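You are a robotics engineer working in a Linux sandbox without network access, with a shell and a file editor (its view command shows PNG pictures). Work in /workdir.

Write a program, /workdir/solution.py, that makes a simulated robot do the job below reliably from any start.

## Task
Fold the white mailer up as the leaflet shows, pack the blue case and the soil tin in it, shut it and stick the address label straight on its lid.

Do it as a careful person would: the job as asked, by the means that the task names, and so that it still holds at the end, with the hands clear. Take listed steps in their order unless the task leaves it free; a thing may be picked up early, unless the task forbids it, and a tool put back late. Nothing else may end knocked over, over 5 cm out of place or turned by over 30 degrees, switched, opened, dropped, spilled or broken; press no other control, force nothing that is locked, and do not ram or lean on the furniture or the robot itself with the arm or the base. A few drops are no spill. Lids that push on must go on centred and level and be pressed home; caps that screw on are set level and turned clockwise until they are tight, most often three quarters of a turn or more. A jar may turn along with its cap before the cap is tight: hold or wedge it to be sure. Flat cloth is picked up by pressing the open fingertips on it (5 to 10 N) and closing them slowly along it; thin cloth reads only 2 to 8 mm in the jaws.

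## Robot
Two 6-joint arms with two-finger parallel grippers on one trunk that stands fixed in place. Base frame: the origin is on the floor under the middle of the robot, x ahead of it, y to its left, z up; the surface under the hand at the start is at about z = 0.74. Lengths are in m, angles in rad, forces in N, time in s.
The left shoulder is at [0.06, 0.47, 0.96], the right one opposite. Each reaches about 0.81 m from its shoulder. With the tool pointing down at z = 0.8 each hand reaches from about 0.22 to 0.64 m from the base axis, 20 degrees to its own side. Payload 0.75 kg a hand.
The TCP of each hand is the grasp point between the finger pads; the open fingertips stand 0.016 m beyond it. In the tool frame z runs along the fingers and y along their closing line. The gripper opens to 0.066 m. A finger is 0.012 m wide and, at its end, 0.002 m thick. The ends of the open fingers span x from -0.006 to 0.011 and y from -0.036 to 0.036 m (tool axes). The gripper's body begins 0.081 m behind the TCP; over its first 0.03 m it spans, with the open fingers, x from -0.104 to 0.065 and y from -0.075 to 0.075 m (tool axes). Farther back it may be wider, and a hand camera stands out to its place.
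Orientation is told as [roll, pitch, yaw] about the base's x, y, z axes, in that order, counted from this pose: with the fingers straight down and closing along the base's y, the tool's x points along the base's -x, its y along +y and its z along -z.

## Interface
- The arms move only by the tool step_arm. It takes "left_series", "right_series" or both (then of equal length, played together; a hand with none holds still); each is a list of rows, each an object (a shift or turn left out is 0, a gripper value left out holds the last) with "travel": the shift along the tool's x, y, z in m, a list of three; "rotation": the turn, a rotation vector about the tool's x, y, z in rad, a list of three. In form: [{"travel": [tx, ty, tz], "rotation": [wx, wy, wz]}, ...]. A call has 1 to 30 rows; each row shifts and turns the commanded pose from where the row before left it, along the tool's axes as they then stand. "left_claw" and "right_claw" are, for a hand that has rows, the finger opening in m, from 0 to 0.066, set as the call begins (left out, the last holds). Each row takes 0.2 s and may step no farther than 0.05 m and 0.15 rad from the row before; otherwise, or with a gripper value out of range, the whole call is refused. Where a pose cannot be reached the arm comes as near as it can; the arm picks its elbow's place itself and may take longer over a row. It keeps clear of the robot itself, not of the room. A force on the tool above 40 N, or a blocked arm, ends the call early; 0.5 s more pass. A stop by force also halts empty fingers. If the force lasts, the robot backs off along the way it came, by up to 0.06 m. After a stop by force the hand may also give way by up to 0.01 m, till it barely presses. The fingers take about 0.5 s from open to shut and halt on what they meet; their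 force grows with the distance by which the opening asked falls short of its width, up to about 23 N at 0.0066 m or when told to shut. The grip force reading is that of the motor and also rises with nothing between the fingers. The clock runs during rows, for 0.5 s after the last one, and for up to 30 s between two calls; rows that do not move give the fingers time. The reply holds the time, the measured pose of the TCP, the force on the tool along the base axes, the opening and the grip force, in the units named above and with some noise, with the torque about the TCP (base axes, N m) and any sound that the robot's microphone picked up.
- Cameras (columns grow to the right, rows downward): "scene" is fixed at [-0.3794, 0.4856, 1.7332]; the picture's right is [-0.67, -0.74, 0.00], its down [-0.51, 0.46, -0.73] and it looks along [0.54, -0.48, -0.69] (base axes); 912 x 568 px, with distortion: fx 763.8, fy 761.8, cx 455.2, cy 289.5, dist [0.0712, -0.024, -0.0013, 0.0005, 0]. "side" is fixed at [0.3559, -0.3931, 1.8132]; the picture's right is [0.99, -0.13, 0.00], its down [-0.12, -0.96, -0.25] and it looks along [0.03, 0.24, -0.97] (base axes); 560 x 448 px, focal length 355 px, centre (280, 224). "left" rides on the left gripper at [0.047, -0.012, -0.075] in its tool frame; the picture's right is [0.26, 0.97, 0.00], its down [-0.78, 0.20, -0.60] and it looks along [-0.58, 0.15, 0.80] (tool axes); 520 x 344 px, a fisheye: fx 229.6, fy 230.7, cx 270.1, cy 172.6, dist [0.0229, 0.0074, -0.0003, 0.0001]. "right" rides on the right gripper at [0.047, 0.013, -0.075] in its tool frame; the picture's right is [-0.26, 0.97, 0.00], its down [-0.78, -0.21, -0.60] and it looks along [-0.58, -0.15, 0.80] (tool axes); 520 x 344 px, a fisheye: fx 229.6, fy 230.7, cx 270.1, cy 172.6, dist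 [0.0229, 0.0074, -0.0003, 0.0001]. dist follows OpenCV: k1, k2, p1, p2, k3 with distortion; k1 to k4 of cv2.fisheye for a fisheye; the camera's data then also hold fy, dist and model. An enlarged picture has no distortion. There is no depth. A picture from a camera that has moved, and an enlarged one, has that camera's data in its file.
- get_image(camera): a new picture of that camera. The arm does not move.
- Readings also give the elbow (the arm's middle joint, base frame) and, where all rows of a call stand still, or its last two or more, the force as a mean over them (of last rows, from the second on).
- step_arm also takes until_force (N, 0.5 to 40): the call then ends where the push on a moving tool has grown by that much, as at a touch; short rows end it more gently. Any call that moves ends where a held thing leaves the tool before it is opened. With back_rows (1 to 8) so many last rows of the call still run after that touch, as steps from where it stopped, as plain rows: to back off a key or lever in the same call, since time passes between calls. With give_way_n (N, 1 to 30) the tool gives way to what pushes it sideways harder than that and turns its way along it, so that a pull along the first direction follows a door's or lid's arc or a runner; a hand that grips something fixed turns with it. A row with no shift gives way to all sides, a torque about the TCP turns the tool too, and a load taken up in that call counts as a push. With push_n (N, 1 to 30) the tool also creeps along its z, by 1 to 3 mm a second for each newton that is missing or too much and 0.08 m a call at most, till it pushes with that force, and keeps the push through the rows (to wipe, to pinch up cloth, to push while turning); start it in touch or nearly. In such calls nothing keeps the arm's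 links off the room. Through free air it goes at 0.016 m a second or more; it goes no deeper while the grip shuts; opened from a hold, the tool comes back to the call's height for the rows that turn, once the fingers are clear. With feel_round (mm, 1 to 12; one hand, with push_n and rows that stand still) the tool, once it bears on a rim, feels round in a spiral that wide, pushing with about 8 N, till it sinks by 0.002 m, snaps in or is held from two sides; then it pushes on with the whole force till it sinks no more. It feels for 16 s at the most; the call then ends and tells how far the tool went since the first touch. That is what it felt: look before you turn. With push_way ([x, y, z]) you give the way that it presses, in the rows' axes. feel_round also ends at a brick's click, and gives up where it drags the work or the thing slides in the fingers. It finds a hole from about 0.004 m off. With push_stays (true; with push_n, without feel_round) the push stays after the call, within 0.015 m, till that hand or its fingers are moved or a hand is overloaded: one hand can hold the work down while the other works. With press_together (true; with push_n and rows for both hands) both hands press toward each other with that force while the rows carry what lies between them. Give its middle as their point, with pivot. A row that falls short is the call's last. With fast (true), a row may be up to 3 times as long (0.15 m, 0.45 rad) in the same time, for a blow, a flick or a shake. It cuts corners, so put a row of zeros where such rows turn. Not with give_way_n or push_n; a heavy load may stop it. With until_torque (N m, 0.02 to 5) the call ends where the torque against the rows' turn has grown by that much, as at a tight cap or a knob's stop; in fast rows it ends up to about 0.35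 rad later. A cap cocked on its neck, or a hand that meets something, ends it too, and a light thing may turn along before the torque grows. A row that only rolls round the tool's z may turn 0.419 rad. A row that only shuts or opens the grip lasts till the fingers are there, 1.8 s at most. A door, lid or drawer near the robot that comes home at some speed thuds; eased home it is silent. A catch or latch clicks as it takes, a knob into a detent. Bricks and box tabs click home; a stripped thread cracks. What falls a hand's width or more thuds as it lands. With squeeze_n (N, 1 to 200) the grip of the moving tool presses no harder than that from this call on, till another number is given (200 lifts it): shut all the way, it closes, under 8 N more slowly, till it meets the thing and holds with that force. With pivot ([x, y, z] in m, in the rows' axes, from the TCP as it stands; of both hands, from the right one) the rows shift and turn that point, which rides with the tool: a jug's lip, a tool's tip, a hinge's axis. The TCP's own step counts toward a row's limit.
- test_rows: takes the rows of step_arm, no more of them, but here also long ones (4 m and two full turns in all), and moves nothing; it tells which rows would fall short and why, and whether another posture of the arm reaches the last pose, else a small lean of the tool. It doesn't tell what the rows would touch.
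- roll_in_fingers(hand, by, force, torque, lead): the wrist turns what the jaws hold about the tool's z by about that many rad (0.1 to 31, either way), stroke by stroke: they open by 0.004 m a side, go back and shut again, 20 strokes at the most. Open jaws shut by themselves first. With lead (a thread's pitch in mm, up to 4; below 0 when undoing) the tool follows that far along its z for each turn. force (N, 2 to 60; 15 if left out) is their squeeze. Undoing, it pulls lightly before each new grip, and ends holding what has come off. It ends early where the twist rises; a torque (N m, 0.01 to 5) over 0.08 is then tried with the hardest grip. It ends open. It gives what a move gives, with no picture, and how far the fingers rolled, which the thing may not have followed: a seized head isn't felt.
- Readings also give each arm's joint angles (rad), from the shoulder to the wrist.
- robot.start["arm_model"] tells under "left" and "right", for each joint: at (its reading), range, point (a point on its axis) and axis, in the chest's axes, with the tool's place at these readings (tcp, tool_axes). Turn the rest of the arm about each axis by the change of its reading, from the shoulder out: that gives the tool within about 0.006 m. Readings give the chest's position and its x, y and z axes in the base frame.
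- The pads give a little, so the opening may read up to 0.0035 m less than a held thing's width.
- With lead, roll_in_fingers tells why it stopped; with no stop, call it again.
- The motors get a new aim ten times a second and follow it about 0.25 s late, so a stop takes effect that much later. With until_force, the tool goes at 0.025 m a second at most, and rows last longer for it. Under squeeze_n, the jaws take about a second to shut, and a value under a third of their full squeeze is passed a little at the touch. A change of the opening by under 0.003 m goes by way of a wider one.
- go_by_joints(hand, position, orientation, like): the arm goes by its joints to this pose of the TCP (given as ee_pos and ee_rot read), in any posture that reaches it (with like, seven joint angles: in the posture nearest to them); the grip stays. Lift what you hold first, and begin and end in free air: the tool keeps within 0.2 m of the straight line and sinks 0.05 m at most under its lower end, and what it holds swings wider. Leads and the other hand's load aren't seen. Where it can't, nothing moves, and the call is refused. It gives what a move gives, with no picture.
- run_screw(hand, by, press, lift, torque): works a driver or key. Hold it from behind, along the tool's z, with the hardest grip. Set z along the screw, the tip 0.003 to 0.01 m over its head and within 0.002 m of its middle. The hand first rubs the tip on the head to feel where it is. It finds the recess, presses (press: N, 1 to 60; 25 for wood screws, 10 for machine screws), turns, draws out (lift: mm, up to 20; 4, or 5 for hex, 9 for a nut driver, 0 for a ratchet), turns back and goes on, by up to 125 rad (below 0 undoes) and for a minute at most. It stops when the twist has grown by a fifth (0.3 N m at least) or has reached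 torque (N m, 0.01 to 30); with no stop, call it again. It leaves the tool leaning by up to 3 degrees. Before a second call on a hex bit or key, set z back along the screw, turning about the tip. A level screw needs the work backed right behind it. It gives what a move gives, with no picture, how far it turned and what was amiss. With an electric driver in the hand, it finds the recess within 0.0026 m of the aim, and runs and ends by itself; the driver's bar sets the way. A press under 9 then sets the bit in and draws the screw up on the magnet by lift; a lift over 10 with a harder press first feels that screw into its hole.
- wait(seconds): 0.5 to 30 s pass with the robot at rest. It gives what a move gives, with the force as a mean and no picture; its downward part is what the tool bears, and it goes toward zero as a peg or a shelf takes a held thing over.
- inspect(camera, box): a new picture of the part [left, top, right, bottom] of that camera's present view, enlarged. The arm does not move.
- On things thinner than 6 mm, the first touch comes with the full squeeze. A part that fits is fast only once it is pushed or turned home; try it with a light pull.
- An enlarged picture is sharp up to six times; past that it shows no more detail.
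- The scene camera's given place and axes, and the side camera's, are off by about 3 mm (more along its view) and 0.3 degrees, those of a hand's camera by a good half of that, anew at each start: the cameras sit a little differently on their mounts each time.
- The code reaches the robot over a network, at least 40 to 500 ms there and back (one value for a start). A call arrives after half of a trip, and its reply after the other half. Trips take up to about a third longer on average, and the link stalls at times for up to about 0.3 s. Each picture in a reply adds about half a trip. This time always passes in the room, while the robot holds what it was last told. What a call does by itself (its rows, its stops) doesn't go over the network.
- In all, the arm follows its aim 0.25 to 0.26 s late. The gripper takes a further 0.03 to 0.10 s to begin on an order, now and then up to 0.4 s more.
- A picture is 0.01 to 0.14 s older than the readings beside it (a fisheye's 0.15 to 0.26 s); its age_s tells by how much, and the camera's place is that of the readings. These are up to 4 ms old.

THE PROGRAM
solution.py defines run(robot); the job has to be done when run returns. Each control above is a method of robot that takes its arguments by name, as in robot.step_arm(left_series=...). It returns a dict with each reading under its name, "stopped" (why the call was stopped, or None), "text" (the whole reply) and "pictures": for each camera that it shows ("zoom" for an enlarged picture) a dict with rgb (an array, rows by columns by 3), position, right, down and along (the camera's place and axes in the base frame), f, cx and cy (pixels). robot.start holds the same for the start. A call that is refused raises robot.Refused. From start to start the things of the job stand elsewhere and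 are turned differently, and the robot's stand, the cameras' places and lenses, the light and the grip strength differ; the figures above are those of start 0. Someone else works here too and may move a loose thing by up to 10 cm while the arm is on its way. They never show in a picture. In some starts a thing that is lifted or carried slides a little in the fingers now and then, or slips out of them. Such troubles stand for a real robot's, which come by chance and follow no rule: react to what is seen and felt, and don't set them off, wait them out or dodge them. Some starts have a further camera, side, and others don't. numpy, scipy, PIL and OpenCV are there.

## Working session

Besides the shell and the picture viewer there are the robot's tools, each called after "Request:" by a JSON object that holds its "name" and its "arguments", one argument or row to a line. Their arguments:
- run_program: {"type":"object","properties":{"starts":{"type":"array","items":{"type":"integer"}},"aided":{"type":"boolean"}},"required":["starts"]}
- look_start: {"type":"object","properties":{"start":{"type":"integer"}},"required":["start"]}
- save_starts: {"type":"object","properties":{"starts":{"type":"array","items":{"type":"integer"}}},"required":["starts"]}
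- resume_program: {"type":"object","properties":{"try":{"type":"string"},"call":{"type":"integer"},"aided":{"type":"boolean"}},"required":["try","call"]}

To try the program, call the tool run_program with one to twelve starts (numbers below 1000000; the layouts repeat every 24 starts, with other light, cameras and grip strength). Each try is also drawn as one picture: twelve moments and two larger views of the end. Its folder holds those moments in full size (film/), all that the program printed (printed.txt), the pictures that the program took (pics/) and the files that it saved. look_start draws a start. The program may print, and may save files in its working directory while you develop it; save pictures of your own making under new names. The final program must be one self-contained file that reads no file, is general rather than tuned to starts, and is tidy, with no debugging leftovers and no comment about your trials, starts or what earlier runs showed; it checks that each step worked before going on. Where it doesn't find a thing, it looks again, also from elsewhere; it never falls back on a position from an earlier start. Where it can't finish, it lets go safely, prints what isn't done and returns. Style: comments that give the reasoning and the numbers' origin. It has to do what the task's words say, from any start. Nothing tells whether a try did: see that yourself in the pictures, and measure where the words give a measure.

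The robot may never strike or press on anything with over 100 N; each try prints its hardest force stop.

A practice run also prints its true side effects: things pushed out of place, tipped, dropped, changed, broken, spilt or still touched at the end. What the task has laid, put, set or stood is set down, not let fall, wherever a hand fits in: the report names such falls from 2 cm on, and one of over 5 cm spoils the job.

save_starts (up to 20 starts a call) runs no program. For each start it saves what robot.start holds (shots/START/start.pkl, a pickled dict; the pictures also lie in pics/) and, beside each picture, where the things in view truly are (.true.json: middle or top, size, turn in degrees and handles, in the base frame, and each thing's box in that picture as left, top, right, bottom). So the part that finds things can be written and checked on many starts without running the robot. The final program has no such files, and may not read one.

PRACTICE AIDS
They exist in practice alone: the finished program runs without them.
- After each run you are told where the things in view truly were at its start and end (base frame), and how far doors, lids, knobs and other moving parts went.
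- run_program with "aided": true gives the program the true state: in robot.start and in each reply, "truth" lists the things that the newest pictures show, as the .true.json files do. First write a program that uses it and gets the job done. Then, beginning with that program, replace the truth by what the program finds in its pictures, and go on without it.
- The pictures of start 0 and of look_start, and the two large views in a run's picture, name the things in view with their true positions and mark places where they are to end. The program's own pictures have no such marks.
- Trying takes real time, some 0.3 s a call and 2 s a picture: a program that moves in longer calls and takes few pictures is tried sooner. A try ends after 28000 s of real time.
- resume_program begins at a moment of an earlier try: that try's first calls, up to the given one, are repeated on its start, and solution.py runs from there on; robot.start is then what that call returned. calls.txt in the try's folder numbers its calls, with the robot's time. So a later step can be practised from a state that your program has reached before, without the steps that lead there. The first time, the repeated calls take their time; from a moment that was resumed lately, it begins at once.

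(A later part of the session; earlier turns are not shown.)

```bash
cd /workdir; cat src/p1*.py src/p2*.py
```

```text
"""Fold the white mailer, pack the blue case and the soil tin, shut it and stick the label on.

Card springs back to about 0.55 of the angle it was folded to, so each flap is first prised off
the table and folded well past its place. The rolled side walls then lock the tray, the things go
in, the lid is creased and steered shut, and the label is laid on and wiped down. The cameras
measure the mailer before and after each step, and a step that did not take is done again.

Lengths are in mm, angles in degrees (joints in rad), forces in N. The room frame is the base
frame with z counted from the table top. The mailer's frame lies in the middle of its floor, with
X along its length and Y toward its lid. A side is +1 for right and -1 for left, both for the
hands and for the mailer's two ends.
"""
import copy
import itertools
import re
from collections import Counter, namedtuple
from contextlib import suppress
from functools import partial

import cv2
import numpy as np
from scipy.ndimage import distance_transform_edt, map_coordinates, minimum_filter
from scipy.spatial import cKDTree
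from scipy.spatial.transform import Rotation

X, Y, Z = np.eye(3)
ZERO = np.zeros(3)
TABLE = 740.0 * Z       # the table top in the base frame, from the task
SIDES = (1, -1)


class Setback(Exception):
    """A step went wrong in a way that another try may mend."""


class Stuck(Exception):
    """The job cannot go on."""


# ---------------------------------------------------------------------------------------------
# Geometry
# ---------------------------------------------------------------------------------------------

def unit(v):
    return v / np.linalg.norm(v, axis=-1, keepdims=True)


def wrap(angle, period=360):
    return (angle + period / 2) % period - period / 2


def turn(axis, angle):
    """Rotation matrices about a unit axis, for one angle or an array of them."""
    a = np.radians(angle)[..., None, None]
    K = np.array([[0, -axis[2], axis[1]], [axis[2], 0, -axis[0]], [-axis[1], axis[0], 0]])
    return np.eye(3) + np.sin(a) * K + (1 - np.cos(a)) * (K @ K)


def rotvec(R):
    return Rotation.from_matrix(R).as_rotvec()


def rotation(w):
    return Rotation.from_rotvec(w).as_matrix()


def polar(u, v, angle):
    """The direction that lies `angle` from u toward v."""
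    return u * np.cos(np.radians(angle)) + v * np.sin(np.radians(angle))


def sweep(first, last, step):
    """Even values after `first` up to `last`, no more than `step` apart."""
    return np.linspace(first, last, max(1, int(np.ceil(abs(last - first) / step))) + 1)[1:]


def grid(*axes):
    return np.stack(np.meshgrid(*axes, indexing="ij"), -1).reshape(-1, len(axes))


class Pose:
    """A place with axes, or an array of them. Calling it maps points out of its frame."""

    def __init__(self, p=ZERO, R=np.eye(3)):
        self.p, self.R = np.asarray(p, float), np.asarray(R, float)

    def __call__(self, points):
        points = np.asarray(points, float)
        return points @ np.swapaxes(self.R, -1, -2) + (self.p[..., None, :] if points.ndim > 1 else self.p)

    def __matmul__(self, other):
        return Pose(self.p + (self.R @ other.p[..., None])[..., 0], self.R @ other.R)

    def __add__(self, shift):
        return Pose(self.p + shift, self.R)

    def __getitem__(self, index):
        return Pose(self.p[index], self.R[index])

    def inverse(self):
        return Pose(R=np.swapaxes(self.R, -1, -2)) @ Pose(-self.p)

    def back(self, distance):
        """Drawn back along its own z, which for a hand is along the fingers."""
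        return self + -distance * self.R[..., 2]

    def line(self, other, step, swing):
        """Poses on the straight way to `other`, at most `step` mm and `swing` degrees apart."""
        shift, w = other.p - self.p, rotvec(self.R.T @ other.R)
        parts = sweep(0, 1, 1 / max(np.linalg.norm(shift) / step, np.degrees(np.linalg.norm(w)) / swing, 1))
        return [Pose(self.p + u * shift, self.R @ rotation(u * w)) for u in parts]


def stack(poses):
    return Pose([a.p for a in poses], [a.R for a in poses])


def flat(x, y, yaw):
    """Frames that lie on the table."""
    return Pose(np.stack([x, y, np.zeros_like(x)], -1), turn(Z, yaw))


def about(point, axis, angle):
    R = turn(axis, angle)
    return Pose(point - R @ point, R)


def twist(point, axis):
    """Velocity at the origin and spin of a unit turn about an axis through a point."""
    return np.concatenate([np.cross(point, axis), axis], -1)


def tool(fingers, closing, bulk):
    """Tool axes from the fingers' direction, their closing line and the side of the bulky mount."""
    z = unit(np.asarray(fingers, float))
    y = unit(closing - z * (z @ closing))
    x = np.cross(y, z)
    return np.c_[x, y, z] if x @ bulk < 0 else np.c_[-x, -y, z]


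# ---------------------------------------------------------------------------------------------
# Arms. A hand's pose has the tool's axes and lies in the middle between the fingertips.
# ---------------------------------------------------------------------------------------------

TIP = np.array([2.5, 0.0, 16.0])        # that middle, from the TCP (the task's finger figures)
DOWN = np.diag([-1.0, 1.0, -1.0])       # tool axes at roll = pitch = yaw = 0
# Links, from arm_model. With all joints at zero the arm points straight up.
UPPER_ARM, FOREARM, WRIST = np.array([59.5, 0.0, 300.0]), 300.0, 199.8
JOINT_AXES = (Z, Y, Y, Z, Y, Z)
# The ranges of arm_model, less room for the reading errors, a stretched elbow and a straight wrist.
JOINT_LOW = np.radians([-168, -98, 22, -168, 10, -169])
JOINT_HIGH = np.radians([168, 66, 172, 168, 121, 169])
STIFFNESS = 1e3 * np.array([80, 200, 190, 20, 100, 50])     # N mm per rad, from the sag under load


def block(x, y, z):
    """Points on the faces of a box, about 10 mm apart."""
    points = grid(*[np.linspace(a, b, 2 + int((b - a) / 11)) for a, b in (x, y, z)])
    return points[((points == points.min(0)) | (points == points.max(0))).any(1)]


# The gripper behind its fingers, measured in the pictures: rail, plate, camera, mount and motor.
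GRIPPER = np.vstack([block((-20, 25), (-76, 76), (-99, -73)), block((-35, 32), (-50, 50), (-104, -97)),
                     block((45, 66), (-22, 22), (-94, -71)), block((-110, -35), (-26, 26), (-137, -94)),
                     block((-35, 20), (-22, 22), (-215, -99))]) - TIP
BULK = np.r_[grid([-110], [-26, 26], [-137, -115, -94]), grid([-20, 25], [-76, 76], [-73]), [(66, 0, -71)]] - TIP
# One finger of the shut gripper: a wedge that grows from 12 x 2 mm to 57 x 26 mm.
FINGER = np.array([(x * min(6 + 0.34 * d, 28.5), y, -d) for d in range(0, 90, 6) for x in (-1, -0.5, 0, 0.5, 1)
                   for y in (0.08 * d, min(2 + 0.47 * d, 26))])


def gripper_points(gap):
    return np.vstack([(FINGER + gap / 2 * Y) * (1, s, 1) for s in SIDES] + [GRIPPER])


def fingertip(place, R, toward, gap):
    """The pose that puts the lowest corner of one fingertip, that toward a direction, at a place."""
    corner = (-6 * np.clip(R[2, 0] / 0.1, -1, 1), np.sign(R[:, 1] @ toward) * (gap / 2 + 1), 0)
    return Pose(place - R @ corner, R)


Move = namedtuple("Move", "hand poses claw push contact")


class Hand:
    """One arm: its kinematics, the errors of its readings and what it was last told."""

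    def __init__(self, start, side):
        self.side, self.name = side, "right" if side > 0 else "left"
        shoulder = np.add(start["arm_model"][self.name]["point"][1], start["chest position"])
        self.shoulder = 1e3 * shoulder - TABLE
        self.offset = np.zeros(6)       # true joints less read ones; the hand's camera finds them
        # Friction and weight keep each joint short of its aim. That lag is learnt on the way, as
        # weights of the terms of lag_terms(), beginning with what is usual for these arms.
        self.lag = 1e-3 * np.array([[0, 5, 0], [0, 11, 16], [0, 10, 9], [0, 3, 25], [0, 3, 14], [0, 5, 0]], float)
        self.lag_doubt = np.array([np.diag([2e-3, 3e-3, 8e-3]) ** 2] * 6)
        self.read(start)
        self.rest()
        self.claw = self.gap

    def to(self, *poses, claw=None, push=None, contact=ZERO):
        """A move through poses; if given, with a new opening, and a new force at a point of the hand."""
        return Move(self, poses, claw, None if push is None else tuple(push), tuple(contact))

    def read(self, reply):
        tcp = Pose(1e3 * np.array(reply[self.name + "_ee_pos"]) - TABLE,
                   Rotation.from_euler("xyz", reply[self.name + "_ee_rot"]).as_matrix() @ DOWN)
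        self.told = tcp @ Pose(TIP)
        self.q = self.joints(self.told)         # steadier than the joint readings
        self.gap = 1e3 * reply[self.name + "_finger_gap"]
        self.posture = reply[self.name + "_joint angles"]

    def rest(self):
        """At the start and after a stop the robot aims at about where the hand is."""
        self.aim, self.goal, self.aim_known = self.told, self.pose(), False
        self.way, self.push = np.zeros(6), ZERO

    def pose(self):
        return self.chain(self.q + self.offset)[0]

    def chain(self, q):
        """The hand's pose and the joints' twists, for one set of joints or an array of them."""
        frame, twists = Pose(self.shoulder), []
        links = (ZERO, UPPER_ARM, FOREARM * Z, ZERO, ZERO, WRIST * Z + TIP)
        for axis, angle, link in zip(JOINT_AXES, np.moveaxis(np.degrees(q), -1, 0), links):
            frame = frame @ Pose(R=turn(axis, angle))
            twists.append(twist(frame.p, frame.R @ axis))
            frame = frame @ Pose(link)
        return frame, np.stack(twists, -2)

    def joints(self, pose):
        """Joints for poses, with the elbow up and the wrist bent down."""
        w = pose(-TIP - WRIST * Z) - self.shoulder
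        upper, crook = np.linalg.norm(UPPER_ARM), np.arctan2(UPPER_ARM[0], UPPER_ARM[2])
        d = np.clip(np.linalg.norm(w, axis=-1), 10, upper + FOREARM - 1e-3)
        heading, pitch = np.arctan2(w[..., 1], w[..., 0]), np.arctan2(np.hypot(w[..., 0], w[..., 1]), w[..., 2])
        lift = pitch - np.arccos((upper ** 2 + d * d - FOREARM ** 2) / (2 * upper * d)) - crook
        slope = pitch + np.arccos((FOREARM ** 2 + d * d - upper ** 2) / (2 * FOREARM * d))
        M = turn(Y, -np.degrees(slope)) @ turn(Z, -np.degrees(heading)) @ pose.R
        return np.stack([heading, lift, slope - lift, np.arctan2(M[..., 1, 2], M[..., 0, 2]),
                         np.arccos(np.clip(M[..., 2, 2], -1, 1)), np.arctan2(M[..., 2, 1], -M[..., 2, 0])], -1)

    def leeway(self, pose):
        """Degrees to the nearest joint limit, or like room to the robot's plate; below zero is out of reach."""
        q = self.joints(pose)
        # The robot keeps off its plate by the pose that it reads. test_rows puts that limit at
        # x = 168 and z = 100; 10 mm are added.
        corners = self.chain(q - self.offset)[0](BULK)
        room = np.maximum(corners[..., 0] - 178, corners[..., 2] - 110).min(-1)
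        return np.minimum(np.degrees(np.minimum(q - JOINT_LOW, JOINT_HIGH - q).min(-1)), room / 2)

    def torques(self, q, point, force):
        """What the joints bear for a force at a point of the hand, in N mm."""
        pose, twists = self.chain(q)
        return twists @ np.r_[force, np.cross(pose(point), force)]

    def lag_terms(self, q):
        """For each joint: a constant, the way it last moved, and the lever of the hand's weight."""
        return np.c_[np.ones(6), self.way, self.torques(q, -110 * Z, Z) / 400]

    def aims(self, path, pushes, contact):
        """What to command so that the soft joints follow a path and press with given forces."""
        at, aims = self.q + self.offset, []
        self.run = np.zeros(6)          # how far each joint has gone one way
        for q, push in zip(path, pushes):
            moves = np.abs(q - at) > 7e-4
            way = np.where(moves, np.sign(q - at), self.way)
            self.run = np.where(way == self.way, self.run, 0) + moves * np.abs(q - at)
            self.way, at = way, np.where(moves, q, at)
            lead = (self.lag * self.lag_terms(q)).sum(1) + self.torques(q, contact, push) / STIFFNESS
            aims.append(self.chain(q - self.offset + lead)[0])
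        return aims

    def learn(self):
        """Kalman update of the lag after a move through free air."""
        lags, terms = self.joints(self.aim) - self.q, self.lag_terms(self.q + self.offset)
        for j in np.flatnonzero((self.run > 3e-3) & self.aim_known):
            P = self.lag_doubt[j] + np.diag([7e-4, 3e-4, 0]) ** 2
            gain = P @ terms[j] / (terms[j] @ P @ terms[j] + 1.5e-3 ** 2)
            self.lag[j] += gain * (lags[j] - terms[j] @ self.lag[j])
            self.lag_doubt[j] = P - np.outer(gain, terms[j] @ P)
```

```bash
cd /workdir; cat src/p3*.py src/p4*.py
```

```text
# ---------------------------------------------------------------------------------------------
# Models of the things, measured in enlarged pictures
# ---------------------------------------------------------------------------------------------

CARD = 3.0      # the card's thickness; the creases lie half way through it
Panel = namedtuple("Panel", "parent hinge axis outline")


def mirrored(half):
    return half + [(-x, y) for x, y in reversed(half)]


def mailer_panels():
    """The flat blank. A crease's angle counts from flat, and grows as its panel folds inward."""
    panels = {
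        "floor": Panel(None, None, None, mirrored([(93, -59), (93, 59)])),
        "front": Panel("floor", (0, -59), -X, mirrored([(0, -108), (11, -117.3), (90, -117.3), (90, -59)])),
        "back": Panel("floor", (0, 59), X, mirrored([(90, 59), (90, 117)])),
        "lid": Panel("back", (0, 117), X, mirrored([(82.5, 117), (82.5, 231.5)])),
        "tuck": Panel("lid", (0, 231.5), X, mirrored([(78.5, 231.5), (78.5, 262.5), (76.8, 271), (72, 278),
                                                     (65, 282.8), (56.5, 284.5)])),
    }
    ear = [(90, 62), (146.3, 66), (146.3, 99.3), (121, 113.5), (90, 115.3)]
    inner = [(158, 57), (216, 53.8), (216, 43), (219.5, 41), (219.5, 21), (216, 19)]
    for s in SIDES:
        for name, parent, x, outline in (
                ("front ear", "front", 90, [(x, -y) for x, y in ear]),
                ("back ear", "back", 90, ear),
                ("wing", "lid", 82.5, [(82.5, 120), (92, 122), (99, 126), (107, 132), (114, 140), (121, 149),
                                       (132.5, 168.5), (132.5, 208.5), (82.5, 225.5)]),
                ("outer", "floor", 93, [(93, -60.8), (151, -60.8), (151, 60.8), (93, 60.8)]),
                ("rim", ("outer", s), 151, [(151, -58), (158, -57), (158, 57), (151, 58)]),
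                ("inner", ("rim", s), 158, inner + [(x, -y) for x, y in reversed(inner)])):
            panels[name, s] = Panel(parent, (s * x, 0), -s * Y, [(s * x, y) for x, y in outline])
    return panels


def side_wall(s, outer, rim, inner):
    return {("outer", s): outer, ("rim", s): rim, ("inner", s): inner}


def rolled_wall(s):
    """With its tabs in their slots, the inner wall hangs straight down."""
    return side_wall(s, 90, 80, 100)


class Shape:
    """Flat panels joined by creases. Its state holds its place, its turn and each crease's angle."""

    def __init__(self, panels, thickness=0.0, **state):
        self.panels, self.thickness = panels, thickness
        self.names = list(panels)
        self.state = dict.fromkeys(["x", "y", "z", "roll", "pitch", "yaw"] + self.names[1:], 0.0)
        self.state.update(state)
        creases = {name: (np.array([*p.hinge, 0]), p.axis) for name, p in panels.items() if p.parent}
        rim, face, self.hulls = [], [], []
        for i, (name, panel) in enumerate(panels.items()):
            corners = np.c_[panel.outline, np.zeros(len(panel.outline))]
            if np.cross(corners, np.roll(corners, -1, 0))[:, 2].sum() < 0:
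                corners = corners[::-1]
            joints = [creases[n] for n in creases if name in (n, panels[n].parent)]
            for a, b in zip(corners, np.roll(corners, -1, 0)):
                cut = not any(np.abs(np.cross([a - c, b - c], axis)).max() < 0.1 for c, axis in joints)
                count = int(round(np.linalg.norm(b - a) / 7))
                rim += [(i, cut, *(a + (b - a) * (k + 0.5) / count), *np.cross(unit(b - a), Z)) for k in range(count)]
            hull = cv2.convexHull(corners[:, :2].astype(np.float32))[:, 0]
            normals = unit((np.roll(hull, -1, 0) - hull)[:, ::-1] * (1, -1))
            self.hulls.append((normals.T, (normals * hull).sum(1)))
            inside = grid(*[np.arange(a + 3, b, 6) for a, b in zip(hull.min(0), hull.max(0))])
            face += [(i, x, y, 0) for x, y in inside[self.covers(i, inside, -2)]]
        self.rim, self.face = np.array(rim), np.array(face)

    def __getitem__(self, key):
        return self.state[key]

    def but(self, changes):
        """A copy with other values in its state."""
        other = copy.copy(self)
        other.state = {**self.state, **changes}
        return other

    def frame(self):
        return flat(self["x"], self["y"], self["yaw"])

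    def covers(self, index, points, margin=0.0):
        normals, distances = self.hulls[index]
        return (points[:, :2] @ normals < distances + margin).all(1)

    def folds(self):
        """Each panel's frame within the shape's own."""
        frames = {None: Pose()}
        for name, panel in self.panels.items():
            hinge = about(np.array([*panel.hinge, self.thickness / 2]), panel.axis, self[name]) if panel.parent else Pose()
            frames[name] = frames[panel.parent] @ hinge
        return frames

    def frames(self):
        """The panels' frames in the room."""
        body = self.frame() @ Pose(self["z"] * Z, turn(X, self["roll"]) @ turn(Y, self["pitch"]))
        folds = self.folds()
        return body @ stack([folds[name] for name in self.names])

    def points(self):
        """Points all over the panels, in the room."""
        both = np.vstack([self.face, self.rim[:, [0, 2, 3, 4]]])
        return (self.frames()[both[:, 0].astype(int)] @ Pose(both[:, 1:] + self.thickness / 2 * Z)).p

    def carried_by(self, crease):
        """Which panels move with a crease."""
        moved = {crease}
        for name, panel in self.panels.items():
            if panel.parent in moved:
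                moved.add(name)
        return np.array([name in moved for name in self.names])

    def twists(self, key, frames):
        """How each panel moves per mm or degree of one value of the state."""
        moved = np.ones(len(self.names))
        if key in ("x", "y", "z"):
            return np.outer(moved, np.eye(6)["xyz".index(key)])
        if key in self.panels:
            frame, panel = frames[self.names.index(key)], self.panels[key]
            point, axis, moved = frame((*panel.hinge, self.thickness / 2)), frame.R @ panel.axis, self.carried_by(key)
        else:
            point, axis = frames.p[0], frames.R[0][:, ("roll", "pitch", "yaw").index(key)]
        return np.outer(moved, np.radians(twist(point, axis)))

    def hits(self, frames, eye, points):
        """For each panel, how far behind each point the line of sight meets it (inf for never)."""
        depth = np.full((len(self.names), len(points)), np.inf)
        distance = np.linalg.norm(points - eye, axis=1)
        inward = frames.inverse()
        for i, (origin, local) in enumerate(zip(inward(eye), inward(points))):
            t = (self.thickness / 2 - origin[2]) / (local[:, 2] - origin[2] + 1e-9)
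            met = (t > 0) & self.covers(i, origin + t[:, None] * (local - origin), 1.0)
            depth[i, met] = ((t - 1) * distance)[met]
        return depth

    def edges(self, frames, eye, panels=None):
        """Points of the outline that should show from `eye`.

        Returns their panels, their places, the outward direction square to the line of sight,
        and whether they stand against the background rather than against more card.
        """
        rim = self.rim if panels is None else self.rim[panels[self.rim[:, 0].astype(int)]]
        index, cut = rim[:, 0].astype(int), rim[:, 1] > 0
        at = frames[index] @ Pose(rim[:, 2:5] + self.thickness / 2 * Z)
        outward, normal, sight = (at.R @ rim[:, 5:, None])[..., 0], at.R[..., 2], unit(at.p - eye)
        facing = -(normal * sight).sum(1)
        across = unit(np.cross(np.cross(normal, outward), sight))
        across *= np.sign((across * outward).sum(1))[:, None]
        # A cut edge shows where the near face ends, a crease where its rounded back does; both
        # look 0.7 mm smaller than they are.
        points = at.p + self.thickness / 2 * np.where(cut[:, None], np.sign(facing)[:, None] * normal, across)
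        points -= 0.7 * outward
        inside, beyond = np.split(self.hits(frames, eye, np.r_[points - 2 * across, points + 4 * across]), 2, axis=1)
        inside[index, np.arange(len(index))] = beyond[index, np.arange(len(index))] = np.inf
        free = np.isinf(beyond.min(0))
        brown = cut & ((outward * sight).sum(1) < -0.35) & (beyond.min(0) > -2)
        shows = (inside.min(0) > -1) & (np.abs(facing) > 0.2) & (free | brown)
        return index[shows], points[shows], across[shows], free[shows]


def rectangle(width, length, sign=1):
    """Points round a rectangle, with the direction in which it grows brighter (sign 1: inward)."""
    sides = [(u * half + v * t, -sign * u) for u, v, half, span in ((X, Y, width / 2, length / 2), (Y, X, length / 2, width / 2))
             for t in np.arange(2 - span, span - 1)]
    return np.array(sides + [(-p, -n) for p, n in sides])[..., :2]


class Thing:
    """A loose thing, known by the outline of its top in one colour layer of the pictures."""

    def __init__(self, name, size, layer, outline, base):
        self.name, self.size, self.layer, self.outline = name, np.array(size), layer, outline
        self.frame = Pose(base * Z)         # under its middle
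        self.round = layer == "grey"
        self.grip, self.placed = None, False

    def points(self):
        return self.frame(block(*[(-half, half) for half in self.size[:2] / 2], (0, self.size[2])))


BOARD, FEEDER = 8.0, 75.0       # heights of the board under the case and the tin, and of the label feeder


def loose_things():
    """The case has a blue frame round a white sticker; the grey tin shows only by its circle."""
    circle = np.array([(22 * polar(X, Y, a), polar(X, Y, a)) for a in range(0, 360, 3)])[..., :2]
    return (Thing("blue case", (100, 34, 18), "blue", np.r_[rectangle(100, 34), rectangle(87, 24, -1)], BOARD),
            Thing("soil tin", (44, 44, 18), "grey", circle, BOARD),
            Thing("address label", (70, 85, 0), "red", rectangle(70, 85), FEEDER))


# ---------------------------------------------------------------------------------------------
# Vision: the models' outlines are fitted to the edges in the pictures
# ---------------------------------------------------------------------------------------------

# Spreads (mm along, and rad about, a camera's axes). The mounts' are those that the task gives.
FIXED_MOUNT = np.r_[3, 3, 6, np.radians([0.3, 0.3, 0.3])]
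HAND_MOUNT = np.r_[1.7, 1.7, 2.5, np.radians([0.2, 0.2, 0.2])]
FIXED_SHAKE = np.r_[1.0, 1.0, 1.0, np.radians([0.01, 0.01, 0.05])]      # left over in one picture
HAND_SHAKE = np.r_[0.5, 0.5, 0.5, np.radians([0.15, 0.15, 0.15])]
JOINT_SPREAD = np.radians([1.5, 1.5, 1.5, 3, 3, 3])


class Camera:
    def __init__(self, hand=None):
        self.hand = hand
        self.error = np.zeros(6)        # of its mount


class View:
    """One picture, with its lens and its place."""

    def __init__(self, picture, camera):
        self.camera, self.shake = camera, np.zeros(6)
        self.lens = {key: picture.get(key) for key in ("f", "fy", "cx", "cy", "dist", "model")}
        self.told = Pose(1e3 * np.array(picture["position"]) - TABLE,
                         np.c_[picture["right"], picture["down"], picture["along"]])
        if camera.hand:
            self.q, self.told = camera.hand.q, camera.hand.told.inverse() @ self.told
        self.rgb = np.asarray(picture["rgb"])
        r, g, b = np.moveaxis(cv2.GaussianBlur(self.rgb.astype(np.float32), (0, 0), 0.7), -1, 0)
        # Shade changes a colour's level but hardly its ratios. The table's green stands about 0.3
        # above the mean of red and blue, card about 0; r + b - g sets the two furthest apart.
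        self.green = np.clip(((g - (r + b) / 2) / ((r + g + b) / 3 + 10) - 0.06) / 0.08, 0, 1) * (g > r)
        self.white = r + b - g
        self.layers = {"blue": 2 * (b - r) / (b + r + 40), "red": np.log(r + 30), "grey": 3 * np.log(r + g + b + 90)}
        # The arms are the only dark grey things near the card.
        self.dark = (self.white < 0.36 * np.percentile(self.white[::4, ::4], 99)) & (self.green < 0.5)
        if self.lens["model"] == "fisheye":     # its picture fades to black at 1.1 rad from the middle
            rows, columns = np.indices(r.shape)
            rim = np.hypot(columns - self.lens["cx"], rows - self.lens["cy"]) > 1.14 * self.lens["f"]
            self.dark[rim], self.green[rim] = True, 0
        self.card = (~self.dark - 2.5 * self.green).astype(np.float32)      # for or against card lying there

    def pose(self):
        hand, error = self.camera.hand, self.camera.error + self.shake
        mount = self.told @ Pose(error[:3], rotation(error[3:]))
        return hand.chain(self.q + hand.offset)[0] @ mount if hand else mount

    def pixels(self, points):
        x, y, z = np.moveaxis(self.pose().inverse()(points), -1, 0)
        lens = self.lens
        if lens["model"] == "fisheye":
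            r = np.hypot(x, y) + 1e-9
            angle = np.arctan2(r, z)
            scale = angle * np.polyval(np.r_[lens["dist"][::-1], 1], angle ** 2) / r
            u, v = x * scale, y * scale
        else:
            u, v = x / np.maximum(z, 1), y / np.maximum(z, 1)
            if lens["dist"] is not None:
                k1, k2, p1, p2, k3 = lens["dist"]
                r2 = np.minimum(u * u + v * v, 1)
                scale = np.polyval([k3, k2, k1, 1], r2)
                u, v = (u * scale + 2 * p1 * u * v + p2 * (r2 + 2 * u * u),
                        v * scale + 2 * p2 * u * v + p1 * (r2 + 2 * v * v))
        return np.stack([lens["f"] * u + lens["cx"], (lens["fy"] or lens["f"]) * v + lens["cy"]], -1)

    def sample(self, points, *layers):
        """Each layer's values at points of the room; nan outside the picture."""
        where = np.moveaxis(self.pixels(points)[..., ::-1], -1, 0)
        return [map_coordinates(layer, where, np.float32, order=1, cval=np.nan) for layer in layers]


Match = namedtuple("Match", "panel points across offset found open")


def card_edges(view, points, across, reach):
    """Looks for the end of something white within `reach` of each point, along `across`.

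    Returns the offsets of the edges, which were found, and which points the robot doesn't hide.
    """
    pixel = np.median(np.linalg.norm(points - view.pose().p, axis=1)) / view.lens["f"]
    step = np.clip(0.6 * pixel, 0.5, 2)
    n, far = int(np.ceil(reach / step)), int(np.ceil(4.5 / step)) + 2
    offsets = np.arange(-n - far, n + far + 1) * step
    white, green, dark = view.sample(points[:, None] + offsets[:, None] * across[:, None],
                                     view.white, view.green, view.dark)

    def shifted(layer, k):
        return layer[:, far + k:far + k + 2 * n + 1]

    inner, drop = shifted(white, -2), shifted(white, -2) - shifted(white, 2)
    robot = dark > 0.5
    good = (drop > 0.17 * inner + 4) & (shifted(green, -3) < 0.5) & ~shifted(robot, -3) & ~shifted(robot, far)
    offsets = offsets[far:-far]
    best = np.where(good, drop / (1 + 0.5 * (offsets / reach) ** 2), 0).argmax(1)
    found = good[np.arange(len(best)), best]
    hidden = shifted(robot, -far)[:, n] | shifted(robot, far)[:, n] | np.isnan(drop[:, n])
    return offsets[best], found, found | ~hidden


def match(view, shape, frames, reach, panels=None):
    index, points, across, _ = shape.edges(frames, view.pose().p, panels)
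    if len(index) == 0:
        return Match(index, points, across, np.zeros(0), index > 0, index > 0)
    return Match(index, points, across, *card_edges(view, points, across, reach))


def fit(views, shape, spreads, reaches=(10, 6, 3, 3), prior=None, calibrate=False):
    """Moves the values named in `spreads` until the shape's outline lies on the edges.

    This is robust Gauss-Newton with each value tied to its prior by its spread. To calibrate, the
    cameras' mounts and the arms' joint offsets move as well. Returns the spreads that remain.
    """
    keys, prior = list(spreads), prior or dict(shape.state)
    values = np.array([shape[key] - prior[key] for key in keys], float)
    unknowns = [(values, [spreads[key] for key in keys])]
    unknowns += [(view.shake, HAND_SHAKE if view.camera.hand else FIXED_SHAKE) for view in views]
    for camera in dict.fromkeys(view.camera for view in views if calibrate):
        unknowns.append((camera.error, HAND_MOUNT if camera.hand else FIXED_MOUNT))
        if camera.hand:
            unknowns.append((camera.hand.offset, JOINT_SPREAD))
    ends = np.cumsum([len(vector) for vector, _ in unknowns])
    columns = {id(vector): slice(end - len(vector), end) for (vector, _), end in zip(unknowns, ends)}
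    tie = np.concatenate([spread for _, spread in unknowns]) ** -2.0
    for reach in reaches:
        frames, rows, offsets = shape.frames(), [], []
        twists = np.array([shape.twists(key, frames) for key in keys])
        for view in views:
            m = match(view, shape, frames, reach)
            lever = np.c_[m.across, np.cross(m.points, m.across)][m.found]
            J, eye, hand = np.zeros((len(lever), len(tie))), view.pose(), view.camera.hand
            J[:, :len(keys)] = np.einsum("kni,ni->nk", twists[:, m.panel[m.found]], lever)
            J[:, columns[id(view.shake)]] = -lever @ np.r_[np.c_[eye.R.T, np.zeros((3, 3))], twist(eye.p, eye.R.T)].T
            if calibrate:
                J[:, columns[id(view.camera.error)]] = J[:, columns[id(view.shake)]]
                if hand:
                    J[:, columns[id(hand.offset)]] = -lever @ hand.chain(view.q + hand.offset)[1].T
            rows.append(J)
            offsets.append(m.offset[m.found])
        J, offsets = np.vstack(rows), np.concatenate(offsets)
        now, change = np.concatenate([vector for vector, _ in unknowns]), np.zeros(len(tie))
        for scale in reach * np.array([1, 0.6, 0.4, 0.3]):
            # Neighbouring points share their errors, so each counts as good to 1.5 mm only.
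            weight = 1 / (1 + ((offsets - J @ change) / scale) ** 2) ** 2 / 1.5 ** 2
            H = J.T @ (J * weight[:, None]) + np.diag(tie)
            change = np.linalg.solve(H, J.T @ (weight * offsets) - tie * now)
        for vector, _ in unknowns:
            vector += change[columns[id(vector)]]
        shape.state.update({key: prior[key] + value for key, value in zip(keys, values)})
    return dict(zip(keys, np.sqrt(np.diag(np.linalg.inv(H)))))


def agreement(views, shape, panels=None, reach=2.5):
    """How many points of the outline lie on edges, and how many are open to view."""
    frames = shape.frames()
    matches = [match(view, shape, frames, reach, panels) for view in views]
    return (sum((m.found / (1 + (m.offset / reach) ** 2)).sum() for m in matches),
            sum(m.open.sum() for m in matches))


def merit(views, shape, panels=None, reach=2.5):
    """Rates a shape by its outline, and by how well its silhouette covers card and spares the table.

    The silhouette still counts where an edge is in shade or behind an arm. 60 square mm of it
    weigh as much as one point of the outline.
    """
    found, shown = agreement(views, shape, panels, reach)
    frames, index, area = shape.frames(), shape.rim[:, 0].astype(int), 0
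    outline = (frames[index] @ Pose(shape.rim[:, 2:5])).p
    for view in views:
        mask, pixels = np.zeros(view.card.shape, np.uint8), np.rint(view.pixels(outline)).astype(np.int32)
        for polygon in np.split(pixels, np.flatnonzero(np.diff(index)) + 1):
            cv2.fillPoly(mask, [polygon], 1)
        pixel = np.linalg.norm(frames.p[0] - view.pose().p) / view.lens["f"]
        area += cv2.mean(view.card, mask)[0] * cv2.countNonZero(mask) * pixel ** 2
    return found - 0.5 * shown + area / AREA


AREA = 60


def search(views, shape, xs, ys, yaws):
    """Copies of the shape, best first, put where it would hide the table and have green round it."""
    places = grid(shape["x"] + xs, shape["y"] + ys, shape["yaw"] + yaws)
    moves, scores = flat(*places.T) @ shape.frame().inverse(), np.zeros(len(places))
    frames, step = shape.frames(), xs[1] - xs[0]
    for view in views:
        _, points, across, free = shape.edges(frames, view.pose().p)
        if free.sum() < 10:
            continue
        keep = np.flatnonzero(free)[::1 + free.sum() // 70]
        blur = 0.4 * step * view.lens["f"] / np.linalg.norm(frames.p[0] - view.pose().p)
        for sign, layer in ((1, view.green), (-1, view.card)):
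            probes = (points + sign * 0.7 * step * across)[keep]
            scores += np.nan_to_num(view.sample(moves(probes), cv2.GaussianBlur(layer, (0, 0), blur))[0]).mean(1)
    while scores.max() > -np.inf:
        best = places[scores.argmax()]
        yield shape.but(dict(zip(("x", "y", "yaw"), best)))
        scores[(np.abs(places - best) < 2.5 * np.array([step, step, yaws[1] - yaws[0]])).all(1)] = -np.inf


def scan(views, shape, crease):
    """Tries a crease at all its angles. To win, another angle must be clearly better than the present one."""
    options = [{crease: angle} for angle in range(-10, 131, 5)]
    if crease[0] == "outer":
        # A side wall is locked, or else its three creases have sprung back about alike.
        options = [rolled_wall(crease[1])] + [side_wall(crease[1], angle, rim * angle, 10 + inner * angle)
                                              for angle in range(0, 76, 8) for rim, inner in ((0.6, 0.2), (0.85, 1.1), (0, 2.4))]
    panels = shape.carried_by(crease)
    scores = [merit(views, shape.but(option), panels, 4) - min(abs(option[crease] - shape[crease]) / 3, 5) for option in options]
    shape.state.update(options[np.argmax(scores)])


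def measure(views, shape, creases=(), span=0, swing=0):
    """The shape with its place and some creases fitted; a place is sought within `span` mm and `swing` degrees."""
    guesses = [shape.but({})]
    if span:
        shifts = np.arange(-span, span + 1, min(span / 4, 20))
        guesses += itertools.islice(search(views, shape, shifts, shifts, np.arange(-swing, swing + 1, min(swing / 4, 10))),
                                    3 if span < 100 else 8)
    for guess in guesses:
        for view in views:
            view.shake[:] = 0
        fit(views, guess, dict(x=20, y=20, yaw=7), (25, 15, 8, 4) if span > 100 else (12, 7, 4))
    guesses = sorted(guesses, key=lambda guess: -merit(views, guess))[:2]
    # A crease far from what is expected would drag the place along, so the old place gets its chance too.
    for guess in guesses + [shape.but({})] * bool(span and creases):
        for crease in creases:
            scan(views, guess, crease)
        fit(views, guess, {**dict(x=15, y=15, yaw=5), **dict.fromkeys(creases, 5)}, (7, 4, 3))
        guesses.append(guess)
    return max(guesses, key=lambda guess: merit(views, guess))


def spot(views, thing, centre, span, base):
    """Where the thing's top shows best within `span` of a centre, if it stands at height `base`.

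    Each picture is laid onto the plane of that top. The score is the mean agreement, up to 1,
    between the directions of the slopes there and those of the outline, in the pictures that see
    it best. A round thing may be lighter or darker than what lies behind, so its directions count
    with doubled angles. Returns the score and the thing's frame.
    """
    cell, half = 1.5, 38
    axis = cell * np.arange(-int(span / cell) - half, int(span / cell) + half + 1)
    plane = grid(centre[0] + axis, centre[1] + axis, [base + thing.size[2]]).reshape(len(axis), len(axis), 3)
    power, fields = 1 + thing.round, []
    for view in views:
        pixel = np.linalg.norm(view.pose().p - plane[len(axis) // 2, len(axis) // 2]) / view.lens["f"]
        layer = cv2.GaussianBlur(view.layers[thing.layer], (0, 0), max(0.5 * cell / pixel, 0.3))
        slope = np.nan_to_num(np.tensordot([1, 1j], np.gradient(view.sample(plane, layer)[0]), 1))
        field = (slope / (np.abs(slope) + 0.03)) ** power
        fields.append(np.stack([field.real, field.imag], -1).astype(np.float32))

    def template(yaw):
        points, normals = (thing.outline @ [1, 1j] * np.exp(1j * np.radians(yaw))).T
        drawn = np.zeros((2 * half + 1, 2 * half + 1), complex)
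        np.add.at(drawn, tuple(np.rint(np.array([points.real, points.imag]) / cell + half).astype(int)), normals ** power)
        return cv2.GaussianBlur(np.stack([drawn.real, drawn.imag], -1).astype(np.float32), (0, 0), 0.6) / len(points)

    total, best = sum(fields), (-np.inf,)
    for yaw in [0] if thing.round else range(0, 180, 2):
        _, score, _, (j, i) = cv2.minMaxLoc(cv2.matchTemplate(total, template(yaw), cv2.TM_CCORR))
        best = max(best, (score, i, j, yaw))
    _, i, j, yaw = best
    scores = [(field[i:i + 2 * half + 1, j:j + 2 * half + 1] * template(yaw)).sum() for field in fields]
    # Of the two turns that look alike, that with y away from the robot suits the label on its feeder.
    return np.mean(sorted(scores)[-2:]), Pose((*plane[i + half, j + half, :2], base), turn(Z, yaw - 180))
```

```bash
cd /workdir; cat src/p5*.py
```

```text
# ---------------------------------------------------------------------------------------------
# Motion
# ---------------------------------------------------------------------------------------------

class Ground:
    """How high things may stand on and round the table, on a grid in the room."""

    CELL, CORNER, SIZE = 5.0, np.array([50.0, -750.0]), (170, 300)

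    def __init__(self):
        self.cells = np.c_[self.CORNER + self.CELL * grid(*map(np.arange, self.SIZE)), np.zeros(np.prod(self.SIZE))]
        self.table = np.ones(self.SIZE, np.uint8)
        self.settle(self.unseen())

    def unseen(self):
        """What is not known to be free counts as low in the hands' reach, and as tall beyond it."""
        return np.where(self.cells[:, 0] > 620, 330.0, 85.0)

    def carve(self, views, mailer, case, label):
        """A cell is free if it shows green in some picture, lies under the blank or is off the table."""
        free = cKDTree(mailer.points()).query(self.cells, distance_upper_bound=8)[0] < 8
        for view in views:
            near = np.linalg.norm(self.cells - view.pose().p, axis=1) < (450 if view.camera.hand else np.inf)
            free |= near & (view.sample(self.cells, view.green)[0] > 0.6)
        free, speck = free.reshape(self.SIZE).astype(np.uint8), np.ones((3, 3))
        _, patches = cv2.connectedComponents(cv2.morphologyEx(free, cv2.MORPH_OPEN, speck))
        largest = patches == 1 + np.bincount(patches.ravel())[1:].argmax()
        self.table = cv2.fillConvexPoly(np.zeros_like(free), cv2.convexHull(cv2.findNonZero(largest.astype(np.uint8))), 1)
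        taken = cv2.erode(self.table, speck, iterations=3) & (1 - free)
        taken = cv2.morphologyEx(taken, cv2.MORPH_OPEN, speck, iterations=3).ravel()
        heights = np.where(np.linalg.norm(self.cells - case.frame.p, axis=1) < 155, BOARD + case.size[2], self.unseen())
        # The feeder is a block 120 mm square, with its middle 41 mm behind the label's.
        feeder = np.abs(label.frame.inverse()(self.cells)[:, :2] - (0, 41)).max(1)
        self.settle(np.where(feeder < 100, FEEDER * (feeder < 60), taken * heights))

    def settle(self, heights):
        """Takes over heights, adds the robot's own plate, and widens all by a margin of 10 mm."""
        heights = np.where(self.cells[:, 0] < 162, np.maximum(heights, 100), heights)
        self.heights = cv2.dilate(heights.reshape(self.SIZE), cv2.getStructuringElement(cv2.MORPH_ELLIPSE, (5, 5)))

    def cell(self, points):
        cell = np.clip(np.rint((points[..., :2] - self.CORNER) / self.CELL).astype(int), 0, np.subtract(self.SIZE, 1))
        return cell[..., 0], cell[..., 1]

    def above(self, points):
        """How far points lie over what may stand there."""
        return points[..., 2] - self.heights[self.cell(points)]


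class Slipped(Setback):
    """What the hand held has left it."""


Load = namedtuple("Load", "hand thing taken points")        # the hand's pose on taking it; points in its frame


class Rig:
    """The hands and the cameras. Moves are given in `frame`, which is mostly the mailer's."""

    def __init__(self, robot):
        self.robot, self.frame = robot, Pose()
        self.hands = {s: Hand(robot.start, s) for s in SIDES}
        self.cameras = {hand.name: Camera(hand) for hand in self.hands.values()}
        self.wide = {}      # the fixed cameras' whole pictures
        for name, picture in robot.start["pictures"].items():
            if name not in self.cameras:
                self.cameras[name] = Camera()
                self.wide[name] = View(picture, self.cameras[name])
        self.ground = Ground()
        self.mailer = Shape(mailer_panels(), CARD, x=380)
        self.case, self.tin, self.label = loose_things()
        self.load = None
        self.clicks = self.attempt = 0
        self.squared = self.wiped = False

    def goal(self, hand):
        return self.frame.inverse() @ hand.goal

    def where(self, hand):
        return self.frame.inverse() @ hand.pose()

    def go(self, *moves, step=30, swing=6.3, hold=0, **options):
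        """Moves the hands together along straight lines: `step` mm and `swing` degrees a row."""
        paths = {}
        for move in moves:
            path = [move.hand.goal]
            for pose in move.poses:
                path += path[-1].line(self.frame @ pose, step, swing)
            paths[move] = stack(path)
        count = max(1, *(len(path.p) - 1 for path in paths.values()))
        self.follow(paths, np.r_[sweep(0, 1, 1 / (count - 0.5)), np.ones(hold)], **options)

    def follow(self, paths, times, ramp=False, squeeze=None, free=False):
        """Plays paths at the given shares of their length. With `ramp`, pushes change gradually."""
        aims, orders = {}, {"squeeze_n": squeeze} if squeeze else {}
        for (hand, _, claw, push, contact), path in paths.items():
            if hand.leeway(path).min() < min(-5, hand.leeway(path[0]) - 1):
                raise Setback(f"the {hand.name} hand cannot reach")
            q = np.transpose([np.interp(times, np.linspace(0, 1, len(path.p)), joint) for joint in hand.joints(path).T])
            before, hand.push = hand.push, hand.push if push is None else self.frame.R @ push
            aims[hand] = hand.aims(q, [before + (hand.push - before) * (u if ramp else 1) for u in times], contact)
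            hand.goal = path[-1]
            if claw is not None:
                hand.claw, orders[hand.name + "_claw"] = claw, claw / 1e3
        self.play(aims, orders)
        for hand in aims if free else ():
            hand.learn()

    def play(self, aims, orders):
        """Sends the aims as rows, within step_arm's limits of 50 mm, 0.15 rad and 30 rows."""
        rows, at = [], [hand.aim for hand in aims]
        for poses in zip(*aims.values()):
            count = max(len(a.line(b, 45, 8.4)) for a, b in zip(at, poses))
            rows += zip(*[[Pose(a.p + u * (b.p - a.p), a.R @ rotation(u * rotvec(a.R.T @ b.R)))
                           for u in np.arange(1, count + 1) / count] for a, b in zip(at, poses)])
            at = poses
        for first in range(0, len(rows), 30):
            for hand, poses in zip(aims, zip(*rows[first:first + 30])):
                steps = [(a @ Pose(-TIP)).inverse() @ b @ Pose(-TIP) for a, b in zip((hand.aim,) + poses, poses)]
                orders[hand.name + "_series"] = [dict(travel=list(s.p / 1e3), rotation=list(rotvec(s.R))) for s in steps]
                hand.aim = poses[-1]
            try:
                reply = self.note(self.robot.step_arm(**orders))
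            except self.robot.Refused as refusal:
                reply = dict(self.note(self.robot.wait(seconds=0.5)), stopped=str(refusal))
            stop = reply["stopped"] or next((line for line in reply["text"].splitlines()
                                             if "out of reach" in line or "would meet" in line), None)
            if stop and "held thing" in stop and not self.load:
                # Card that slides off a fingertip ends the call too, and does no harm.
                done = first + int(re.search(r"row (\d+)", stop)[1]) - 1
                for hand in aims:
                    hand.aim, hand.aim_known = hand.told, False
                return self.play(dict(zip(aims, zip(*rows[min(done, len(rows) - 1):]))), orders)
            if stop:
                for hand in aims:
                    hand.rest()
                raise (Slipped if "held thing" in stop else Setback)(stop)

    def note(self, reply):
        for hand in self.hands.values():
            hand.read(reply)
        self.clicks += sum(line.count("click") for line in reply["text"].splitlines() if "heard" in line)
        return reply

    def wait(self, seconds):
        self.note(self.robot.wait(seconds=seconds))

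    def arrive(self, *moves, within=1.5, **options):
        """A move through free air, corrected until the hands truly stand at its end."""
        self.go(*moves, free=True, **options)
        for _ in range(2):
            late = [move.hand for move in moves if np.linalg.norm(move.hand.pose().p - move.hand.goal.p) > within]
            if late:
                self.go(*[hand.to() for hand in late], free=True, hold=1)

    def fly(self, hand, pose, claw=None):
        """Takes a hand to a pose by its joints, the shortest way that keeps clear of everything."""
        other, start, end = self.hands[-hand.side], hand.goal, self.frame @ pose
        body = np.vstack([gripper_points(hand.gap)[::2], gripper_points(hand.gap if claw is None else claw)[1::2],
                          self.load.points if self.load and self.load.hand is hand else ZERO])
        things = cKDTree(np.vstack([self.mailer.points(), other.pose()(gripper_points(other.gap))]))
        routes = [[]] + [via for h in (50, 100, 170) for via in ([start + h * Z], [end + h * Z], [start + h * Z, end + h * Z])]
        routes += [[start + h * Z, self.parking(hand), end + h * Z] for h in (0, 60, 130)]
        best = (-np.inf, None)
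        for via in routes:
            if via and hand.leeway(stack(via)).min() < 0:
                continue
            path = self.joint_path(hand, stack([start, *via, end]))
            points = path(body)
            gaps = np.minimum(things.query(points, distance_upper_bound=30)[0], self.ground.above(points)).min(1)
            # 20 mm allow for the arm's lag and sag; less will do near ends that lie nearer themselves.
            need = np.minimum.reduce([gaps[i] + 0.25 * np.linalg.norm(path.p - path.p[i], axis=1) for i in (0, -1)])
            spare = (gaps - np.minimum(need, 20)).min()
            if spare > best[0]:
                best = (spare, path)
            if spare > -2:
                break
        rows = int(np.ceil((len(best[1].p) - 1) / 2))
        times = np.r_[np.arange(1, rows), rows - 0.4, rows - 0.1, rows] / rows        # easing out
        self.follow({hand.to(claw=claw, push=ZERO): best[1]}, times, free=True)
        if not hand.aim_known:
            self.take_aim(hand, hand.aim)

    def take_aim(self, hand, pose):
        """Rows are relative, so only a move by the joints makes sure where the robot aims."""
        tcp = pose @ Pose(-TIP)
        try:
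            reply = self.robot.go_by_joints(hand=hand.name, position=list((tcp.p + TABLE) / 1e3), like=hand.posture,
                                            orientation=list(Rotation.from_matrix(tcp.R @ DOWN).as_euler("xyz")))
        except self.robot.Refused:
            return
        if self.note(reply)["stopped"]:
            hand.rest()
        else:
            hand.aim, hand.aim_known = pose, True

    @staticmethod
    def joint_path(hand, corners):
        """Poses half a row apart, with the joints moving evenly and resting at each corner."""
        corners, q = hand.joints(corners), []
        for a, b in zip(corners, corners[1:]):
            rough = hand.chain(np.linspace(a, b, 9))[0]
            turns = np.linalg.norm(rotvec(np.swapaxes(rough.R[1:], 1, 2) @ rough.R[:-1]), axis=1)
            rows = 8 * max(np.linalg.norm(np.diff(rough.p, axis=0), axis=1).max() / 40, turns.max() / 0.135)
            q += [a] + list(np.linspace(a, b, 2 * int(rows) + 3))
        return hand.chain(np.array(q))[0]

    @staticmethod
    def parking(hand):
        """Out to the hand's own side, high over the low things and out of the cameras' way."""
        return Pose((330, -350 * hand.side, 190), tool(-Z, Y, X))

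    def park(self, hand):
        self.fly(hand, self.frame.inverse() @ self.parking(hand), claw=66)

    def withdraw(self):
        """Takes the hands that are over the mailer out to their sides, where they hide little."""
        for s, hand in self.hands.items():
            at = self.goal(hand)
            aside = Pose((210 * s, np.clip(at.p[1], -20, 20), 170), at.R)
            if s * at.p[0] < 200 or at.p[2] < 120:
                if hand.leeway(self.frame @ aside) > 5 and at.R[2, 2] < -0.8 and self.frame.R[1, 0] < -0.7:
                    self.fly(hand, aside)
                else:
                    self.park(hand)

    def picture(self, name):
        return View(self.robot.get_image(camera=name)["pictures"][name], self.cameras[name])

    def zoom(self, name, points):
        """An enlarged picture of what lies round some points, or None if they are out of view."""
        wide = self.wide[name]
        pixels, size = wide.pixels(points), np.array(wide.rgb.shape[1::-1])
        low, high = np.clip([pixels.min(0) - 25, pixels.max(0) + 25], 0, size).astype(int)
        if (high - low).min() < 20:
            return None
        reply = self.robot.inspect(camera=name, box=[*low.tolist(), *high.tolist()])
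        return View(reply["pictures"]["zoom"], self.cameras[name])

    def look(self, *creases, hands=()):
        """Measures the mailer's place and some creases. In doubt, all cameras search farther round."""
        views = [self.zoom("scene", self.mailer.points())] + [self.picture(hand.name) for hand in hands]
        for span in (0, 140):
            views = [view for view in views if view]
            mailer = locate(views, self.mailer, span, 40) if span else self.mailer.but({})
            spreads = dict(x=15, y=15, yaw=5)
            fit(views, mailer, spreads, (15, 8, 4))
            for crease in creases:
                scan(views, mailer, crease)
            fit(views, mailer, {**spreads, **dict.fromkeys(creases, 5)}, (6, 4, 3))
            found, shown = agreement(views, mailer)
            if found > max(0.45 * shown, 30):
                self.mailer, self.frame = mailer, mailer.frame()
                return
            views = views[:1] + [self.picture(name) for name in self.cameras]
        raise Setback("the mailer is not to be seen where it was")

    def approach(self, *moves, creases=()):
        """Flies hands to poses just short of the mailer and looks again: it may have been moved."""
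        before = self.frame
        for move in moves:
            self.fly(move.hand, move.poses[0], move.claw)
        self.look(*creases, hands=[move.hand for move in moves])
        self.require(np.abs((before.inverse() @ self.frame)(100 * np.eye(3)) - 100 * np.eye(3)).max() < 15,
                     "the mailer has moved")
        self.arrive(*moves)

    def expect(self, angles):
        self.mailer = self.mailer.but(angles)

    def require(self, condition, trouble):
        if not condition:
            raise Setback(trouble)
```

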